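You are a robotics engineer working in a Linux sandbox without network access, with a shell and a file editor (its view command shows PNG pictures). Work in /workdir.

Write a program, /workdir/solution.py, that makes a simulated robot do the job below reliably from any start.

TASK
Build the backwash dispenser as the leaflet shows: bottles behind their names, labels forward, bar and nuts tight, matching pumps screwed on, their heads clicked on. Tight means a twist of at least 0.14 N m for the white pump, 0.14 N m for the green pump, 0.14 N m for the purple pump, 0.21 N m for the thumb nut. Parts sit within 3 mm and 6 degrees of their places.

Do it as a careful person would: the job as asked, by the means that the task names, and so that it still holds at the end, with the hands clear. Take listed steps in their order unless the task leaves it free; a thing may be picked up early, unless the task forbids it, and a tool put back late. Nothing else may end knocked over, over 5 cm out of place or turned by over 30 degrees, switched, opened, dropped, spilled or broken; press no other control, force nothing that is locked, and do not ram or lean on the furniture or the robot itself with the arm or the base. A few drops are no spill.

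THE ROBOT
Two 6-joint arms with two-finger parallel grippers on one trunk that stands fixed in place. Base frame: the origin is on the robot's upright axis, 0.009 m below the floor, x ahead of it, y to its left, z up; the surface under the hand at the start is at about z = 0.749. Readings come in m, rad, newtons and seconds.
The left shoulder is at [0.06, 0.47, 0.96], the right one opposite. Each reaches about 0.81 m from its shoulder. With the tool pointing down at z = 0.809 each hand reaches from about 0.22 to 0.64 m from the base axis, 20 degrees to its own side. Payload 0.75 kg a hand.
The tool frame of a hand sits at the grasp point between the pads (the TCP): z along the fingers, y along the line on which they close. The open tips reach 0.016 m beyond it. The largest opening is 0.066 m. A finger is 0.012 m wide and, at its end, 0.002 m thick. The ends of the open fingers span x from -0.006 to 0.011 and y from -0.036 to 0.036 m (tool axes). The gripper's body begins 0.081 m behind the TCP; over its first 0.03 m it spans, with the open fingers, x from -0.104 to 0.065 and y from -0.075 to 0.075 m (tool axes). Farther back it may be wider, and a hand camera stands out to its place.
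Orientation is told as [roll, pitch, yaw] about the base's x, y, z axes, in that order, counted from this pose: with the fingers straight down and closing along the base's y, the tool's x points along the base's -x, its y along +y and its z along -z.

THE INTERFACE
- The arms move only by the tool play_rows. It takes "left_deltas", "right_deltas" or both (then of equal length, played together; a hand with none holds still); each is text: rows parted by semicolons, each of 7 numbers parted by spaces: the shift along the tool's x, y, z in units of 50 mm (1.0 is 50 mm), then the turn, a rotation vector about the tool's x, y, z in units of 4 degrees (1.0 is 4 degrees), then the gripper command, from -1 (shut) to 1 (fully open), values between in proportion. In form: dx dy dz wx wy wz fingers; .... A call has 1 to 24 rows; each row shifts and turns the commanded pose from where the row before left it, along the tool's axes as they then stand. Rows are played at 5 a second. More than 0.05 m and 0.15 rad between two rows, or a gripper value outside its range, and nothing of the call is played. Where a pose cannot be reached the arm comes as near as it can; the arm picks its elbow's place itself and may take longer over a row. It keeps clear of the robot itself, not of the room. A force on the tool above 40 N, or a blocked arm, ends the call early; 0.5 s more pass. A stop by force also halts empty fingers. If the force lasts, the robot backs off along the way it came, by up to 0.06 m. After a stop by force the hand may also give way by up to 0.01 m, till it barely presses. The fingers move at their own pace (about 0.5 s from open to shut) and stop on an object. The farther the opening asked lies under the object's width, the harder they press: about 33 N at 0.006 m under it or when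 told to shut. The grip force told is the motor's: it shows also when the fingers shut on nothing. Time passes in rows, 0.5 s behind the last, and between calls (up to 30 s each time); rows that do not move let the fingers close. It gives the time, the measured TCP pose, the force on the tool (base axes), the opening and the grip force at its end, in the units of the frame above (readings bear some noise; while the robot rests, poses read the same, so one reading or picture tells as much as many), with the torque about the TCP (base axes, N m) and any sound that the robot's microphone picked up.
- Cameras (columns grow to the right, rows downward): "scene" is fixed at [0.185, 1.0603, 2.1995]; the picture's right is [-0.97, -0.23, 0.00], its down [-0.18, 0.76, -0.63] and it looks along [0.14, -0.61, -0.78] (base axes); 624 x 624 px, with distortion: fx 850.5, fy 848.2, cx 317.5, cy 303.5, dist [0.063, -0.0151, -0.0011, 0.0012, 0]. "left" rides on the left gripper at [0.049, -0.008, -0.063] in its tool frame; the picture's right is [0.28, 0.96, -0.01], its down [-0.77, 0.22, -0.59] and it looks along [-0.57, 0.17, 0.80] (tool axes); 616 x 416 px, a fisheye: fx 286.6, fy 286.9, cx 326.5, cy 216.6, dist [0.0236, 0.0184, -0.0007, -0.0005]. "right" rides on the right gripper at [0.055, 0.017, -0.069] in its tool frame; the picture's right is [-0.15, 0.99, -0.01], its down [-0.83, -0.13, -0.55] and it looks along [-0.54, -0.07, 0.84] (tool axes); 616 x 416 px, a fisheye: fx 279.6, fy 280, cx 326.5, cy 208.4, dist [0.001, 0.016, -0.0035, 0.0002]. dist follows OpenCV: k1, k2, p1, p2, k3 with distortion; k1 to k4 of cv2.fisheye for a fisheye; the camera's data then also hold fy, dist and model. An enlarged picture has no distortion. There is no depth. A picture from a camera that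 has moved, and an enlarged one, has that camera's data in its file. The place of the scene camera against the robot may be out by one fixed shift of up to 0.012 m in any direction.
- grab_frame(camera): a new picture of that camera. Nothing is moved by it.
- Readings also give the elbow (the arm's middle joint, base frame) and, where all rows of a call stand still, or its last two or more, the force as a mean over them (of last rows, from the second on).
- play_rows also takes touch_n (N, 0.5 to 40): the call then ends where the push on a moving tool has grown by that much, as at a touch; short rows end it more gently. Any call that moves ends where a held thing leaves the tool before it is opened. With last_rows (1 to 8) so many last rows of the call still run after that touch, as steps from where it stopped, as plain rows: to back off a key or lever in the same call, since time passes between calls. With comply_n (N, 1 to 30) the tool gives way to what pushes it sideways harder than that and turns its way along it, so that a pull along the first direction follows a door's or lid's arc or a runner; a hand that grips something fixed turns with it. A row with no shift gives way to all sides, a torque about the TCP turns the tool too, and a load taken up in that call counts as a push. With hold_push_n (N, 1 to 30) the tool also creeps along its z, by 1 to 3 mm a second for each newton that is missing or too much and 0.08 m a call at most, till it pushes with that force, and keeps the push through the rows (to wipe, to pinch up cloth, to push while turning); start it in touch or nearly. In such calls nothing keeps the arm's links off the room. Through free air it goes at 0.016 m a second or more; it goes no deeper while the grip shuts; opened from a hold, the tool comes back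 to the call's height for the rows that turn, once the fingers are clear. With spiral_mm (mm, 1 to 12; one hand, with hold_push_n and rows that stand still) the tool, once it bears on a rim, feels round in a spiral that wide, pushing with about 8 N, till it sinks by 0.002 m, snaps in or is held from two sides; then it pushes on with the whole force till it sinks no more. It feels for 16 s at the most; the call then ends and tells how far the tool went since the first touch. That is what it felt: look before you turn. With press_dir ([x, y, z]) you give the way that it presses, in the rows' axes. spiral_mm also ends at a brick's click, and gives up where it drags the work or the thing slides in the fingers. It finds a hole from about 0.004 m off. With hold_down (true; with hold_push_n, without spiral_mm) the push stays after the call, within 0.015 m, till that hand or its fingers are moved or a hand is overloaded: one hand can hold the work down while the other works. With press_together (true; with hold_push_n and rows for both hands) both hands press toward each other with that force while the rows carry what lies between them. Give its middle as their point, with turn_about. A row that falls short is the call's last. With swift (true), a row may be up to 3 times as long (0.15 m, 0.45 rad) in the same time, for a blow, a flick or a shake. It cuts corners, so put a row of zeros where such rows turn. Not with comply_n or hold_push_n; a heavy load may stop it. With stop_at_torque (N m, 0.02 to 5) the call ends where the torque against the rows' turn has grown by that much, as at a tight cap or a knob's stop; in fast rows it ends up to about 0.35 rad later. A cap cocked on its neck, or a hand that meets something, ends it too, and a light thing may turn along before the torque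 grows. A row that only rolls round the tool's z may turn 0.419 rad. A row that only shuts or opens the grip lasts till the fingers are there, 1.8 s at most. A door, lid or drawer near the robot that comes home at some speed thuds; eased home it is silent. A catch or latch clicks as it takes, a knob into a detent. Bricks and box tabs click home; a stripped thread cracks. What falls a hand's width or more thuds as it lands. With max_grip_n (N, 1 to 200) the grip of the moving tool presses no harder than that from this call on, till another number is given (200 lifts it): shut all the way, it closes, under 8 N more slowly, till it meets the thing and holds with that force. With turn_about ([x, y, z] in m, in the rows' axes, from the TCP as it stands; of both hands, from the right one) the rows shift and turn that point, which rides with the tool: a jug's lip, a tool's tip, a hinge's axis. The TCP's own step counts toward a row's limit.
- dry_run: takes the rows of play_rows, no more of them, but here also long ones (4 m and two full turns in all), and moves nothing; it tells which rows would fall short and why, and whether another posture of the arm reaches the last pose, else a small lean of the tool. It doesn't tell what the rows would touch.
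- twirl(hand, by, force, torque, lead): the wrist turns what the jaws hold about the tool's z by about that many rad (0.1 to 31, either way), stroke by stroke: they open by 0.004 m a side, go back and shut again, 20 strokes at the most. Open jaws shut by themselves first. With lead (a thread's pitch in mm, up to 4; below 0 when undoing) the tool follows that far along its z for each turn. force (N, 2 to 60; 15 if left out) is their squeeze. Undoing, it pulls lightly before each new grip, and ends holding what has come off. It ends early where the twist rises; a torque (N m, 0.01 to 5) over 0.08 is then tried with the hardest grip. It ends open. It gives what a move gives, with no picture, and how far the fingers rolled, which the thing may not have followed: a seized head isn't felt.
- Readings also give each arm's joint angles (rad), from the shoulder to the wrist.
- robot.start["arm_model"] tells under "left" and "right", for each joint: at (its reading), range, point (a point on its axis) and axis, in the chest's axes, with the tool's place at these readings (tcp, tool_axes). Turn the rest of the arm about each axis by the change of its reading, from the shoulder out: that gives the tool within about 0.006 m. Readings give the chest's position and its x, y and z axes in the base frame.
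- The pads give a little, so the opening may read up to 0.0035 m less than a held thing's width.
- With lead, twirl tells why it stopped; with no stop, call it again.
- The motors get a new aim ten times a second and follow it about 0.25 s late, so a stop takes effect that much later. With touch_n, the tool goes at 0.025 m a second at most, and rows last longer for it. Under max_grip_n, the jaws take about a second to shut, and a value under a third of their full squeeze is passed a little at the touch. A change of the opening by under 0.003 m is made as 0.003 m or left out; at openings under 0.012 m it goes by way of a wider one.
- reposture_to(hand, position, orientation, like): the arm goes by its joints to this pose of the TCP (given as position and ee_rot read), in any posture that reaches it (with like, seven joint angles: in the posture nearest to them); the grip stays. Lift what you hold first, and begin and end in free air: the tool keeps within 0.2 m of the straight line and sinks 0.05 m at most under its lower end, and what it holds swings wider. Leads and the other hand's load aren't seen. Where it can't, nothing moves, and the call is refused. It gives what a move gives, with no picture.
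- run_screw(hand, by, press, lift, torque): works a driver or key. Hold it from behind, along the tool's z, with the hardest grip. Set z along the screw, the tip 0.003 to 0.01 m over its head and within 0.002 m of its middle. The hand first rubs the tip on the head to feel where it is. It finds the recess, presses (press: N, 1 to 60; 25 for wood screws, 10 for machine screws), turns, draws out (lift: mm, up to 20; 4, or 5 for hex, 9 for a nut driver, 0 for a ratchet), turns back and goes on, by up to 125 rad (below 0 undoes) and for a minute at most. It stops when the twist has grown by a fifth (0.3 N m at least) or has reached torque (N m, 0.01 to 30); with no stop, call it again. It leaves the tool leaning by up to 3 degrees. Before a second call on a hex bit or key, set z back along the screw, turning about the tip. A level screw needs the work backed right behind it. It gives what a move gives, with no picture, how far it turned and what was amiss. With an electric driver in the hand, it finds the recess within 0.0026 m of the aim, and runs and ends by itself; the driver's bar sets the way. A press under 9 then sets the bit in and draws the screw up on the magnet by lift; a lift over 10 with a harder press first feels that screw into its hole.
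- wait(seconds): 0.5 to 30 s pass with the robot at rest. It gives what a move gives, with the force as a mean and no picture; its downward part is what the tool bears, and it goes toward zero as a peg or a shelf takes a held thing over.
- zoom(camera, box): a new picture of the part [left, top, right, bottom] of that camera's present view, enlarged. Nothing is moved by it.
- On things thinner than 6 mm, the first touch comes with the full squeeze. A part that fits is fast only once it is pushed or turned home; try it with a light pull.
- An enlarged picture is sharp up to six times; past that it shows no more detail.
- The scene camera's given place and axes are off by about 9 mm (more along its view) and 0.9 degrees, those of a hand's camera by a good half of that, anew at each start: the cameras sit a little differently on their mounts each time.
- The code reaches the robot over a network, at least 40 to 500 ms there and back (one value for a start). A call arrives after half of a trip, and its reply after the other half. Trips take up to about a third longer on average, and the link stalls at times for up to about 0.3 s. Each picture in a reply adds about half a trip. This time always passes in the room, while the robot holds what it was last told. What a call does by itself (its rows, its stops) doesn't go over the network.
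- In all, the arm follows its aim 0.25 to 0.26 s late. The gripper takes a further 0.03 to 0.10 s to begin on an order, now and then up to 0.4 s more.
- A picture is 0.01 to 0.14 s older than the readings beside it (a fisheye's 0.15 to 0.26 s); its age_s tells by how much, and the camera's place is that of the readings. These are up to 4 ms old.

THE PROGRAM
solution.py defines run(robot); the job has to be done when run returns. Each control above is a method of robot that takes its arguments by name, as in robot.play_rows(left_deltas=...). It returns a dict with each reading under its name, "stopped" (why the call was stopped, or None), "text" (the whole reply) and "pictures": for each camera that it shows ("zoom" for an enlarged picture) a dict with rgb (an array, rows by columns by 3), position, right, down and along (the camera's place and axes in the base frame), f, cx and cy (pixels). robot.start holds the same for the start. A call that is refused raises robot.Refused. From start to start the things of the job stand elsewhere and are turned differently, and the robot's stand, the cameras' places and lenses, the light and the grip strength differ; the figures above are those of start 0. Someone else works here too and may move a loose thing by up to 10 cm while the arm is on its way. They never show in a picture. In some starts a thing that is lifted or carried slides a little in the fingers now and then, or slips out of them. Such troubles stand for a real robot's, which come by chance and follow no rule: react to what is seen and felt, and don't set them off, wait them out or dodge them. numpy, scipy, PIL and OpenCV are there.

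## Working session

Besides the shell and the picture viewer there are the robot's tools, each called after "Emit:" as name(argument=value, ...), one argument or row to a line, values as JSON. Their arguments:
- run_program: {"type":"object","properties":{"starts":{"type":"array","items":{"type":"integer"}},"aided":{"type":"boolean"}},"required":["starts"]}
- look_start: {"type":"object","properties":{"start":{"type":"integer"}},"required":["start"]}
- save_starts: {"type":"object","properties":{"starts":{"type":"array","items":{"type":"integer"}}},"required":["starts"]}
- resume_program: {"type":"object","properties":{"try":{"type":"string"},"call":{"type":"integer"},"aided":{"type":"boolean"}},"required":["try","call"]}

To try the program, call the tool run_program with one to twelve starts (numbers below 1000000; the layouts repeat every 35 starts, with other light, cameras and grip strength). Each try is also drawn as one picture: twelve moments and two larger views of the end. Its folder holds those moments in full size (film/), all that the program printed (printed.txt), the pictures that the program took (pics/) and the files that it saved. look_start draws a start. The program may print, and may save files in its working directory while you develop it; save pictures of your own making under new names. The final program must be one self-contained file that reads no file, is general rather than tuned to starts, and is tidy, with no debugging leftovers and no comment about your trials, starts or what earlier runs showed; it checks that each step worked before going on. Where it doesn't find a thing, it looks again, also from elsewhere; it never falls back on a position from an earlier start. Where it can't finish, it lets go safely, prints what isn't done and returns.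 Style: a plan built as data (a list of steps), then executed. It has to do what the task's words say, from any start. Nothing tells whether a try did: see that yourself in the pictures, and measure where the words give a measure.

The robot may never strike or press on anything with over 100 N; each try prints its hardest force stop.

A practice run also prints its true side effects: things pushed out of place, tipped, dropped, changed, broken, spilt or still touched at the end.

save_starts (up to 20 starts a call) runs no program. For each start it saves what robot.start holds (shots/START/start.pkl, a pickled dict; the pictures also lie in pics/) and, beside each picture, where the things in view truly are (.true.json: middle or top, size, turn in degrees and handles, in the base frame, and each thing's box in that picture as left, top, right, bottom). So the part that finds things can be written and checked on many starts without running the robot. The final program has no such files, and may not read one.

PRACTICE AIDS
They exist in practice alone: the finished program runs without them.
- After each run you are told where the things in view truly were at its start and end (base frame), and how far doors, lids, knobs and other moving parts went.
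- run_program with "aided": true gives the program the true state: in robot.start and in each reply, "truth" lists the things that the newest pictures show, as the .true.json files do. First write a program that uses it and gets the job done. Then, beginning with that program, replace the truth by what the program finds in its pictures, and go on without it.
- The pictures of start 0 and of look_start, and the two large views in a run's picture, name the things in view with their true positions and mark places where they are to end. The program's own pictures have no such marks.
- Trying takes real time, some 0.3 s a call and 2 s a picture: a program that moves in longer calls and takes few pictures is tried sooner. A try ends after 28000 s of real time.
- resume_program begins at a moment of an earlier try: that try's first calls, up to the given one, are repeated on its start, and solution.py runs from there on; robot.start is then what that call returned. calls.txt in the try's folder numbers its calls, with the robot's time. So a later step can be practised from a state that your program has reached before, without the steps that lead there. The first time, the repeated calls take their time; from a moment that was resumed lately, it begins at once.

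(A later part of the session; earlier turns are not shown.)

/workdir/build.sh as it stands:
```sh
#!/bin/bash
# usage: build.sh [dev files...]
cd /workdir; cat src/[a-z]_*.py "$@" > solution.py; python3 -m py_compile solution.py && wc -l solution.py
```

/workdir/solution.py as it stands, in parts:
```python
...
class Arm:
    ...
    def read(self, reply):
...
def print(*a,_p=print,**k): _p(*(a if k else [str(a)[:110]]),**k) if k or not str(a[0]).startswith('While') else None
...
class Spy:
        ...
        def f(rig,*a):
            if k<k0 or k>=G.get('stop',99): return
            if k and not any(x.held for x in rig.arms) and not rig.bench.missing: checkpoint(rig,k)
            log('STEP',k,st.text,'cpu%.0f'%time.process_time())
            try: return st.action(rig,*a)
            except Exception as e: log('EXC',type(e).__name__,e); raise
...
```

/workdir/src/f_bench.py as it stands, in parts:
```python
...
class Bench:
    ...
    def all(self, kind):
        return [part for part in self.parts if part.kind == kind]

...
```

Emit:
run_program(
  starts=[166,167,168,169,170,171,172,173,174,175,176,177],
  aided=true,
)

```text
start 166: the program ran to its end; ended at 2083 s after 1378 calls; force stops 0; side effects: none; picture: runs/067_start166/film.png
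truly, at the start (base frame, m): dispenser base middle [0.456, -0.101, 0.792], turned -91.0 degrees; white shampoo bottle middle [0.379, 0.195, 0.79], turned -25.0 degrees; green conditioner bottle middle [0.413, 0.34, 0.79], turned -83.0 degrees; purple toner bottle middle [0.502, 0.096, 0.79], turned 99.0 degrees; locking bar middle [0.286, 0.188, 0.749], turned 84.0 degrees; white pump middle [0.475, -0.381, 0.806], turned -178.0 degrees; white pump head middle [0.308, -0.349, 0.744], turned -61.0 degrees; green pump middle [0.505, -0.496, 0.806], turned -7.0 degrees; green pump head middle [0.277, -0.463, 0.744], turned -128.0 degrees; purple pump middle [0.49, -0.439, 0.806], turned -130.0 degrees; purple pump head middle [0.375, -0.395, 0.744], turned 127.0 degrees; thumb nut middle [0.262, -0.229, 0.74], turned -63.0 degrees; thumb nut middle [0.359, -0.271, 0.74], turned 109.0 degrees; bar rest middle [0.289, 0.189, 0.74], turned -89.0 degrees; pump stand middle [0.49, -0.439, 0.782], turned -75.0 degrees; leaflet middle [0.724, -0.139, 0.864], turned -90.0 degrees
truly, at the end (base frame, m): dispenser base middle [0.348, -0.032, 0.792], turned -99.0 degrees; white shampoo bottle middle [0.359, 0.038, 0.802], turned -98.0 degrees; green conditioner bottle middle [0.348, -0.032, 0.802], turned -99.0 degrees; purple toner bottle middle [0.337, -0.103, 0.802], turned -99.0 degrees; locking bar middle [0.349, -0.033, 0.835], turned 81.0 degrees; white pump middle [0.359, 0.038, 0.822], turned 96.0 degrees; white pump head middle [0.349, 0.04, 0.88], turned -100.0 degrees; green pump middle [0.348, -0.032, 0.822], turned -96.0 degrees; green pump head middle [0.338, -0.03, 0.881], turned -100.0 degrees; purple pump middle [0.337, -0.103, 0.822], turned 47.0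 degrees; purple pump head middle [0.327, -0.101, 0.88], turned -100.0 degrees; thumb nut middle [0.328, -0.162, 0.845], turned -141.0 degrees; thumb nut middle [0.368, 0.098, 0.845], turned 47.0 degrees

start 167: the program ran to its end; ended at 2005 s after 1504 calls; force stops 0; side effects: none; picture: runs/067_start167/film.png
truly, at the start (base frame, m): dispenser base middle [0.519, 0.025, 0.796], turned 166.0 degrees; white shampoo bottle middle [0.656, 0.496, 0.794], turned -108.0 degrees; green conditioner bottle middle [0.601, 0.375, 0.794], turned -45.0 degrees; purple toner bottle middle [0.642, 0.275, 0.794], turned 84.0 degrees; locking bar middle [0.511, 0.319, 0.748], turned -82.0 degrees; white pump middle [0.591, -0.297, 0.811], turned 54.0 degrees; white pump head middle [0.498, -0.291, 0.743], turned -11.0 degrees; green pump middle [0.566, -0.357, 0.811], turned 110.0 degrees; green pump head middle [0.314, -0.34, 0.743], turned -149.0 degrees; purple pump middle [0.616, -0.236, 0.811], turned 29.0 degrees; purple pump head middle [0.464, -0.225, 0.743], turned 34.0 degrees; thumb nut middle [0.42, -0.134, 0.739], turned -106.0 degrees; thumb nut middle [0.335, -0.172, 0.739], turned -106.0 degrees; bar rest middle [0.508, 0.321, 0.738], turned -100.0 degrees; pump stand middle [0.591, -0.297, 0.785], turned -112.0 degrees
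truly, at the end (base frame, m): dispenser base middle [0.332, -0.038, 0.796], turned -96.0 degrees; white shampoo bottle middle [0.339, 0.04, 0.807], turned -95.0 degrees; green conditioner bottle middle [0.331, -0.038, 0.807], turned -95.0 degrees; purple toner bottle middle [0.324, -0.117, 0.807], turned -96.0 degrees; locking bar middle [0.331, -0.037, 0.843], turned -96.0 degrees; white pump middle [0.339, 0.04, 0.829], turned 57.0 degrees; white pump head middle [0.327, 0.041, 0.893], turned -95.0 degrees; green pump middle [0.331, -0.038, 0.829], turned 104.0 degrees; green pump head middle [0.32, -0.037, 0.893], turned -96.0 degrees; purple pump middle [0.324, -0.117, 0.829], turned 33.0 degrees; purple pump head middle [0.312, -0.117, 0.893], turned -96.0 degrees; thumb nut middle [0.346, 0.106, 0.854], turned 173.0 degrees; thumb nut middle [0.318, -0.183, 0.854], turned 92.0 degrees

start 168: the program ran to its end; ended at 2070 s after 1389 calls; force stops 0; side effects: none; picture: runs/067_start168/film.png
truly, at the start (base frame, m): dispenser base middle [0.468, -0.074, 0.806], turned -3.0 degrees; white shampoo bottle middle [0.52, 0.372, 0.805], turned -75.0 degrees; green conditioner bottle middle [0.572, 0.254, 0.805], turned 68.0 degrees; purple toner bottle middle [0.611, 0.122, 0.805], turned -116.0 degrees; locking bar middle [0.403, 0.145, 0.764], turned 77.0 degrees; white pump middle [0.587, -0.328, 0.821], turned 23.0 degrees; white pump head middle [0.444, -0.193, 0.76], turned -76.0 degrees; green pump middle [0.578, -0.385, 0.821], turned 158.0 degrees; green pump head middle [0.433, -0.408, 0.76], turned -94.0 degrees; purple pump middle [0.596, -0.271, 0.821], turned 60.0 degrees; purple pump head middle [0.319,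 -0.38, 0.76], turned -101.0 degrees; thumb nut middle [0.494, -0.245, 0.756], turned -70.0 degrees; thumb nut middle [0.293, -0.258, 0.756], turned -95.0 degrees; bar rest middle [0.4, 0.147, 0.755], turned -105.0 degrees; pump stand middle [0.587, -0.328, 0.797], turned -99.0 degrees; leaflet middle [0.775, 0.043, 0.881], turned -96.0 degrees
truly, at the end (base frame, m): dispenser base middle [0.327, -0.038, 0.806], turned -78.0 degrees; white shampoo bottle middle [0.313, 0.031, 0.816], turned -78.0 degrees; green conditioner bottle middle [0.328, -0.037, 0.816], turned -78.0 degrees; purple toner bottle middle [0.343, -0.105, 0.816], turned -78.0 degrees; locking bar middle [0.327, -0.039, 0.849], turned 102.0 degrees; white pump middle [0.313, 0.031, 0.836], turned 133.0 degrees; white pump head middle [0.303, 0.029, 0.893], turned -78.0 degrees; green pump middle [0.328, -0.037, 0.836], turned -92.0 degrees; green pump head middle [0.318, -0.039, 0.893], turned -78.0 degrees; purple pump middle [0.343, -0.105, 0.836], turned 142.0 degrees; purple pump head middle [0.333, -0.108, 0.893], turned -78.0 degrees; thumb nut middle [0.355, -0.164, 0.858], turned 159.0 degrees; thumb nut middle [0.3, 0.089, 0.858], turned 31.0 degrees

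start 169: the program ran to its end; ended at 2259 s after 1377 calls; force stops 0; side effects: none; picture: runs/067_start169/film.png
truly, at the start (base frame, m): dispenser base middle [0.551, -0.061, 0.8], turned 96.0 degrees; white shampoo bottle middle [0.542, 0.258, 0.798], turned -90.0 degrees; green conditioner bottle middle [0.54, 0.388, 0.798], turned 83.0 degrees; purple toner bottle middle [0.449, 0.231, 0.798], turned -137.0 degrees; locking bar middle [0.358, 0.262, 0.751], turned 86.0 degrees; white pump middle [0.603, -0.397, 0.816], turned 44.0 degrees; white pump head middle [0.407, -0.293, 0.747], turned -58.0 degrees; green pump middle [0.581, -0.459, 0.816], turned 161.0 degrees; green pump head middle [0.359, -0.39, 0.747], turned -61.0 degrees; purple pump middle [0.624, -0.334, 0.816], turned -61.0 degrees; purple pump head middle [0.431, -0.426, 0.747], turned -71.0 degrees; thumb nut middle [0.302, -0.115, 0.743], turned -120.0 degrees; thumb nut middle [0.361, -0.241, 0.743], turned -82.0 degrees; bar rest middle [0.353, 0.262, 0.742], turned -107.0 degrees; pump stand middle [0.603, -0.397, 0.789], turned -109.0 degrees
truly, at the end (base frame, m): dispenser base middle [0.364, 0.015, 0.8], turned 117.0 degrees; white shampoo bottle middle [0.4, -0.055, 0.811], turned 116.0 degrees; green conditioner bottle middle [0.364, 0.014, 0.811], turned 117.0 degrees; purple toner bottle middle [0.328, 0.086, 0.811], turned 117.0 degrees; locking bar middle [0.365, 0.014, 0.848], turned 117.0 degrees; white pump middle [0.4, -0.055, 0.834], turned 27.0 degrees; white pump head middle [0.41, -0.05, 0.898], turned 117.0 degrees; green pump middle [0.364, 0.014, 0.834], turned 165.0 degrees; green pump head middle [0.374, 0.02, 0.898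], turned 118.0 degrees; purple pump middle [0.328, 0.086, 0.834], turned -68.0 degrees; purple pump head middle [0.338, 0.091, 0.899], turned 118.0 degrees; thumb nut middle [0.431, -0.115, 0.859], turned 166.0 degrees; thumb nut middle [0.298, 0.146, 0.859], turned 120.0 degrees

start 170: the program ran to its end; ended at 2261 s after 1623 calls; force stops 0; side effects: none; picture: runs/067_start170/film.png
truly, at the start (base frame, m): dispenser base middle [0.575, 0.02, 0.808], turned -87.0 degrees; white shampoo bottle middle [0.515, 0.406, 0.807], turned -56.0 degrees; green conditioner bottle middle [0.657, 0.264, 0.807], turned -159.0 degrees; purple toner bottle middle [0.531, 0.279, 0.807], turned -71.0 degrees; locking bar middle [0.42, 0.25, 0.761], turned -91.0 degrees; white pump middle [0.559, -0.214, 0.824], turned -3.0 degrees; white pump head middle [0.412, -0.126, 0.756], turned 20.0 degrees; green pump middle [0.554, -0.343, 0.824], turned 100.0 degrees; green pump head middle [0.355, -0.266, 0.756], turned -135.0 degrees; purple pump middle [0.556, -0.279, 0.824], turned 67.0 degrees; purple pump head middle [0.433, -0.081, 0.756], turned -84.0 degrees; thumb nut middle [0.364, -0.368, 0.753], turned -105.0 degrees; thumb nut middle [0.406, -0.218, 0.753], turned -60.0 degrees; pump stand middle [0.556, -0.279, 0.798], turned -93.0 degrees; bar rest middle [0.417, 0.255, 0.752], turned -91.0 degrees
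truly, at the end (base frame, m): dispenser base middle [0.349, -0.025, 0.808], turned -87.0 degrees; white shampoo bottle middle [0.344, 0.054, 0.819], turned -87.0 degrees; green conditioner bottle middle [0.348, -0.025, 0.819], turned -87.0 degrees; purple toner bottle middle [0.354, -0.102, 0.819], turned -87.0 degrees; locking bar middle [0.348, -0.025, 0.856], turned 94.0 degrees; white pump middle [0.344, 0.054, 0.842], turned -41.0 degrees; white pump head middle [0.333, 0.053, 0.906], turned -86.0 degrees; green pump middle [0.348, -0.025, 0.842], turned 67.0 degrees; green pump head middle [0.337, -0.026, 0.906], turned -86.0 degrees; purple pump middle [0.354, -0.102, 0.842], turned 28.0 degrees; purple pump head middle [0.343, -0.103, 0.906], turned -87.0 degrees; thumb nut middle [0.34, 0.119, 0.867], turned 22.0 degrees; thumb nut middle [0.357, -0.169, 0.867], turned 160.0 degrees

start 171: the program ran to its end; ended at 2263 s after 1663 calls; force stops 0; side effects: none; picture: runs/067_start171/film.png
truly, at the start (base frame, m): dispenser base middle [0.519, 0.004, 0.813], turned -177.0 degrees; white shampoo bottle middle [0.614, 0.421, 0.811], turned -67.0 degrees; green conditioner bottle middle [0.602, 0.317, 0.811], turned 170.0 degrees; purple toner bottle middle [0.524, 0.39, 0.811], turned -71.0 degrees; locking bar middle [0.43, 0.353, 0.763], turned 124.0 degrees; white pump middle [0.659, -0.281, 0.829], turned -113.0 degrees; white pump head middle [0.447, -0.127, 0.759], turned 111.0 degrees; green pump middle [0.638, -0.344, 0.829], turned 132.0 degrees; green pump head middle [0.539, -0.196, 0.759], turned -72.0 degrees; purple pump middle [0.68, -0.219, 0.829], turned -131.0 degrees; purple pump head middle [0.511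, -0.262, 0.759], turned -85.0 degrees; thumb nut middle [0.482, -0.374, 0.756], turned 9.0 degrees; thumb nut middle [0.433, -0.237, 0.756], turned -92.0 degrees; pump stand middle [0.659, -0.281, 0.801], turned -109.0 degrees; bar rest middle [0.432, 0.357, 0.754], turned -74.0 degrees
truly, at the end (base frame, m): dispenser base middle [0.368, 0.033, 0.813], turned 98.0 degrees; white shampoo bottle middle [0.38, -0.045, 0.824], turned 99.0 degrees; green conditioner bottle middle [0.368, 0.033, 0.824], turned 99.0 degrees; purple toner bottle middle [0.357, 0.112, 0.824], turned 98.0 degrees; locking bar middle [0.367, 0.032, 0.861], turned 98.0 degrees; white pump middle [0.38, -0.045, 0.846], turned 34.0 degrees; white pump head middle [0.391, -0.043, 0.911], turned 99.0 degrees; green pump middle [0.368, 0.033, 0.847], turned -74.0 degrees; green pump head middle [0.379, 0.035, 0.911], turned 100.0 degrees; purple pump middle [0.357, 0.112, 0.847], turned 37.0 degrees; purple pump head middle [0.368, 0.114, 0.912], turned 99.0 degrees; thumb nut middle [0.346, 0.178, 0.872], turned 86.0 degrees; thumb nut middle [0.389, -0.112, 0.872], turned 64.0 degrees

start 172: the program ran to its end; ended at 2305 s after 1598 calls; force stops 0; side effects: none; picture: runs/067_start172/film.png
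truly, at the start (base frame, m): dispenser base middle [0.485, -0.047, 0.804], turned 20.0 degrees; white shampoo bottle middle [0.583, 0.234, 0.803], turned -88.0 degrees; green conditioner bottle middle [0.601, 0.318, 0.803], turned -125.0 degrees; purple toner bottle middle [0.605, 0.432, 0.803], turned -119.0 degrees; locking bar middle [0.424, 0.261, 0.755], turned 81.0 degrees; white pump middle [0.631, -0.335, 0.82], turned -125.0 degrees; white pump head middle [0.513, -0.243, 0.751], turned -13.0 degrees; green pump middle [0.65, -0.399, 0.82], turned -1.0 degrees; green pump head middle [0.45, -0.417, 0.751], turned -56.0 degrees; purple pump middle [0.613, -0.272, 0.82], turned -75.0 degrees; purple pump head middle [0.359, -0.335, 0.751], turned 154.0 degrees; thumb nut middle [0.338, -0.269, 0.747], turned -39.0 degrees; thumb nut middle [0.323, -0.208, 0.747], turned -104.0 degrees; bar rest middle [0.426, 0.256, 0.746], turned -111.0 degrees
truly, at the end (base frame, m): dispenser base middle [0.35, -0.07, 0.804], turned 99.0 degrees; white shampoo bottle middle [0.363, -0.148, 0.816], turned 99.0 degrees; green conditioner bottle middle [0.35, -0.069, 0.816], turned 99.0 degrees; purple toner bottle middle [0.337, 0.009, 0.816], turned 99.0 degrees; locking bar middle [0.349, -0.07, 0.853], turned 99.0 degrees; white pump middle [0.363, -0.148, 0.838], turned -148.0 degrees; white pump head middle [0.375, -0.146, 0.904], turned 101.0 degrees; green pump middle [0.35, -0.069, 0.838], turned -26.0 degrees; green pump head middle [0.362, -0.067, 0.904], turned 98.0 degrees; purple pump middle [0.337, 0.009, 0.838], turned -112.0 degrees; purple pump head middle [0.348, 0.011, 0.904], turned 99.0 degrees; thumb nut middle [0.374, -0.215, 0.864], turned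 -10.0 degrees; thumb nut middle [0.326, 0.076, 0.864], turned 31.0 degrees

start 173: the program ran to its end; ended at 2176 s after 1339 calls; force stops 0; side effects: none; picture: runs/067_start173/film.png
truly, at the start (base frame, m): dispenser base middle [0.473, 0.011, 0.808], turned 177.0 degrees; white shampoo bottle middle [0.526, 0.185, 0.806], turned -42.0 degrees; green conditioner bottle middle [0.636, 0.39, 0.806], turned 170.0 degrees; purple toner bottle middle [0.619, 0.266, 0.806], turned 86.0 degrees; locking bar middle [0.429, 0.264, 0.764], turned 78.0 degrees; white pump middle [0.472, -0.323, 0.822], turned 173.0 degrees; white pump head middle [0.312, -0.266, 0.76], turned 65.0 degrees; green pump middle [0.513, -0.366, 0.822], turned 70.0 degrees; green pump head middle [0.398, -0.227, 0.76], turned 94.0 degrees; purple pump middle [0.555, -0.409, 0.822], turned -65.0 degrees; purple pump head middle [0.262, -0.389, 0.76], turned -80.0 degrees; thumb nut middle [0.354, -0.139, 0.756], turned -65.0 degrees; thumb nut middle [0.447, -0.198, 0.756], turned -59.0 degrees; bar rest middle [0.425, 0.261, 0.755], turned -112.0 degrees; pump stand middle [0.513, -0.366, 0.798], turned -46.0 degrees
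truly, at the end (base frame, m): dispenser base middle [0.299, -0.042, 0.808], turned -96.0 degrees; white shampoo bottle middle [0.307, 0.029, 0.818], turned -96.0 degrees; green conditioner bottle middle [0.299, -0.043, 0.818], turned -96.0 degrees; purple toner bottle middle [0.292, -0.114, 0.818], turned -96.0 degrees; locking bar middle [0.299, -0.043, 0.851], turned 84.0 degrees; white pump middle [0.307, 0.029, 0.838], turned -156.0 degrees; white pump head middle [0.297, 0.031, 0.897], turned -97.0 degrees; green pump middle [0.299, -0.043, 0.838], turned 122.0 degrees; green pump head middle [0.289, -0.042, 0.897], turned -97.0 degrees; purple pump middle [0.292, -0.114, 0.838], turned 26.0 degrees; purple pump head middle [0.282, -0.113, 0.897], turned -96.0 degrees; thumb nut middle [0.314, 0.09, 0.861], turned -58.0 degrees; thumb nut middle [0.285, -0.174, 0.861], turned 148.0 degrees

start 174: the program ran to its end; ended at 2110 s after 1363 calls; force stops 0; side effects: none; picture: runs/067_start174/film.png
truly, at the start (base frame, m): dispenser base middle [0.493, -0.002, 0.792], turned -96.0 degrees; white shampoo bottle middle [0.562, 0.223, 0.791], turned 65.0 degrees; green conditioner bottle middle [0.596, 0.327, 0.791], turned 103.0 degrees; purple toner bottle middle [0.552, 0.423, 0.791], turned -69.0 degrees; locking bar middle [0.419, 0.19, 0.747], turned 84.0 degrees; white pump middle [0.556, -0.296, 0.807], turned -177.0 degrees; white pump head middle [0.449, -0.28, 0.743], turned -85.0 degrees; green pump middle [0.612, -0.406, 0.807], turned 6.0 degrees; green pump head middle [0.449, -0.223, 0.743], turned -101.0 degrees; purple pump middle [0.584, -0.351, 0.807], turned 17.0 degrees; purple pump head middle [0.332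, -0.348, 0.743], turned -159.0 degrees; thumb nut middle [0.346, -0.158, 0.74], turned -63.0 degrees; thumb nut middle [0.285, -0.287, 0.74], turned -104.0 degrees; bar rest middle [0.417, 0.188, 0.738], turned -103.0 degrees; leaflet middle [0.748, 0.09, 0.86], turned -103.0 degrees
truly, at the end (base frame, m): dispenser base middle [0.332, -0.022, 0.792], turned -99.0 degrees; white shampoo bottle middle [0.344, 0.051, 0.803], turned -98.0 degrees; green conditioner bottle middle [0.332, -0.021, 0.803], turned -99.0 degrees; purple toner bottle middle [0.321, -0.095, 0.803], turned -99.0 degrees; locking bar middle [0.332, -0.021, 0.837], turned -99.0 degrees; white pump middle [0.344, 0.051, 0.824], turned -122.0 degrees; white pump head middle [0.333, 0.053, 0.884], turned -98.0 degrees; green pump middle [0.332, -0.021, 0.824], turned 69.0 degrees; green pump head middle [0.322, -0.02, 0.884], turned -99.0 degrees; purple pump middle [0.321, -0.095, 0.824], turned 77.0 degrees; purple pump head middle [0.311, -0.093, 0.884], turned -99.0 degrees; thumb nut middle [0.353, 0.113, 0.847], turned -79.0 degrees; thumb nut middle [0.311, -0.157, 0.847], turned -129.0 degrees

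start 175: the program ran to its end; ended at 1892 s after 1281 calls; force stops 0; side effects: none; picture: runs/067_start175/film.png
truly, at the start (base frame, m): dispenser base middle [0.518, 0.0, 0.806], turned 124.0 degrees; white shampoo bottle middle [0.553, 0.295, 0.804], turned -108.0 degrees; green conditioner bottle middle [0.549, 0.153, 0.804], turned -88.0 degrees; purple toner bottle middle [0.638, 0.327, 0.804], turned -117.0 degrees; locking bar middle [0.46, 0.328, 0.765], turned 54.0 degrees; white pump middle [0.511, -0.311, 0.82], turned -93.0 degrees; white pump head middle [0.353, -0.396, 0.759], turned 76.0 degrees; green pump middle [0.494, -0.256, 0.82], turned -64.0 degrees; green pump head middle [0.293, -0.324, 0.759], turned -60.0 degrees; purple pump middle [0.529, -0.367, 0.82], turned -136.0 degrees; purple pump head middle [0.4, -0.267, 0.759], turned 116.0 degrees; thumb nut middle [0.314, -0.141, 0.756], turned -51.0 degrees; thumb nut middle [0.299, -0.248, 0.756], turned 93.0 degrees; pump stand middle [0.511, -0.311, 0.796], turned -73.0 degrees; bar rest middle [0.459, 0.333, 0.756], turned -103.0 degrees
truly, at the end (base frame, m): dispenser base middle [0.339, -0.031, 0.806], turned 102.0 degrees; white shampoo bottle middle [0.353, -0.099, 0.816], turned 102.0 degrees; green conditioner bottle middle [0.339, -0.03, 0.816], turned 102.0 degrees; purple toner bottle middle [0.324, 0.038, 0.816], turned 101.0 degrees; locking bar middle [0.338, -0.032, 0.848], turned -78.0 degrees; white pump middle [0.353, -0.099, 0.836], turned 48.0 degrees; white pump head middle [0.363, -0.097, 0.893], turned 102.0 degrees; green pump middle [0.339, -0.03, 0.836], turned 59.0 degrees; green pump head middle [0.349, -0.028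, 0.893], turned 101.0 degrees; purple pump middle [0.324, 0.038, 0.836], turned 112.0 degrees; purple pump head middle [0.334, 0.04, 0.893], turned 101.0 degrees; thumb nut middle [0.364, -0.158, 0.858], turned -36.0 degrees; thumb nut middle [0.313, 0.096, 0.858], turned -10.0 degrees

start 176: the program ran to its end; ended at 1103 s after 751 calls; force stops 0; side effects: none; picture: runs/067_start176/film.png
truly, at the start (base frame, m): dispenser base middle [0.495, -0.051, 0.798], turned 15.0 degrees; white shampoo bottle middle [0.656, 0.163, 0.797], turned -56.0 degrees; green conditioner bottle middle [0.557, 0.375, 0.797], turned -100.0 degrees; purple toner bottle middle [0.511, 0.252, 0.797], turned -167.0 degrees; locking bar middle [0.427, 0.215, 0.752], turned 90.0 degrees; white pump middle [0.582, -0.284, 0.813], turned -144.0 degrees; white pump head middle [0.446, -0.264, 0.748], turned -98.0 degrees; green pump middle [0.542, -0.237, 0.813], turned -65.0 degrees; green pump head middle [0.385, -0.514, 0.748], turned -93.0 degrees; purple pump middle [0.622, -0.332, 0.813], turned 78.0 degrees; purple pump head middle [0.412, -0.315, 0.748], turned -125.0 degrees; thumb nut middle [0.32, -0.282, 0.745], turned 22.0 degrees; thumb nut middle [0.362, -0.393, 0.745], turned -84.0 degrees; bar rest middle [0.424, 0.215, 0.743], turned -90.0 degrees; pump stand middle [0.582, -0.284, 0.788], turned -50.0 degrees
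truly, at the end (base frame, m): dispenser base middle [0.342, -0.033, 0.798], turned 83.0 degrees; white shampoo bottle middle [0.333, -0.107, 0.809], turned 83.0 degrees; green conditioner bottle middle [0.341, -0.033, 0.809], turned 83.0 degrees; purple toner bottle middle [0.352, 0.04, 0.809], turned 83.0 degrees; locking bar middle [0.341, -0.032, 0.844], turned 83.0 degrees; white pump middle [0.582, -0.284, 0.813], turned -144.0 degrees; white pump head middle [0.446, -0.264, 0.748], turned -98.0 degrees; green pump middle [0.542, -0.237, 0.813], turned -65.0 degrees; green pump head middle [0.385, -0.514, 0.748], turned -93.0 degrees; purple pump middle [0.622, -0.332, 0.813], turned 78.0 degrees; purple pump head middle [0.412, -0.315, 0.748], turned -125.0 degrees; thumb nut middle [0.32, -0.282, 0.745], turned 22.0 degrees; thumb nut middle [0.361, -0.393, 0.745], turned -75.0 degrees; pump stand middle [0.582, -0.284, 0.788], turned -50.0 degrees
('[0]\n                 ~~~~~~~~~~~~~~~~~~~^^^^^^^^^^^^^^^^^^^^^^^\n  File "solution.py", line 1475, in stands

start 177: the program ran to its end; ended at 2214 s after 1414 calls; force stops 0; side effects: none; picture: runs/067_start177/film.png
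truly, at the start (base frame, m): dispenser base middle [0.565, -0.034, 0.808], turned -97.0 degrees; white shampoo bottle middle [0.489, 0.324, 0.807], turned -153.0 degrees; green conditioner bottle middle [0.631, 0.4, 0.807], turned -58.0 degrees; purple toner bottle middle [0.594, 0.206, 0.807], turned -94.0 degrees; locking bar middle [0.387, 0.265, 0.763], turned -84.0 degrees; white pump middle [0.594, -0.43, 0.823], turned -61.0 degrees; white pump head middle [0.408, -0.378, 0.759], turned -49.0 degrees; green pump middle [0.666, -0.332, 0.823], turned 122.0 degrees; green pump head middle [0.585, -0.254, 0.759], turned 73.0 degrees; purple pump middle [0.63, -0.381, 0.823], turned 79.0 degrees; purple pump head middle [0.408, -0.465, 0.759], turned 84.0 degrees; thumb nut middle [0.482, -0.217, 0.756], turned -89.0 degrees; thumb nut middle [0.376, -0.226, 0.756], turned -72.0 degrees; pump stand middle [0.63, -0.381, 0.798], turned -126.0 degrees; bar rest middle [0.382, 0.262, 0.755], turned -95.0 degrees
truly, at the end (base frame, m): dispenser base middle [0.362, -0.055, 0.808], turned -87.0 degrees; white shampoo bottle middle [0.358, 0.019, 0.819], turned -87.0 degrees; green conditioner bottle middle [0.361, -0.054, 0.819], turned -87.0 degrees; purple toner bottle middle [0.365, -0.128, 0.819], turned -88.0 degrees; locking bar middle [0.361, -0.055, 0.853], turned 92.0 degrees; white pump middle [0.358, 0.019, 0.84], turned -33.0 degrees; white pump head middle [0.347, 0.019, 0.899], turned -86.0 degrees; green pump middle [0.361, -0.054, 0.84], turned 163.0 degrees; green pump head middle [0.351, -0.055, 0.9], turned -88.0 degrees; purple pump middle [0.365, -0.128, 0.84], turned 102.0 degrees; purple pump head middle [0.355, -0.128, 0.899], turned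 -88.0 degrees; thumb nut middle [0.356, 0.08, 0.863], turned -164.0 degrees; thumb nut middle [0.367, -0.191, 0.863], turned -36.0 degrees
```

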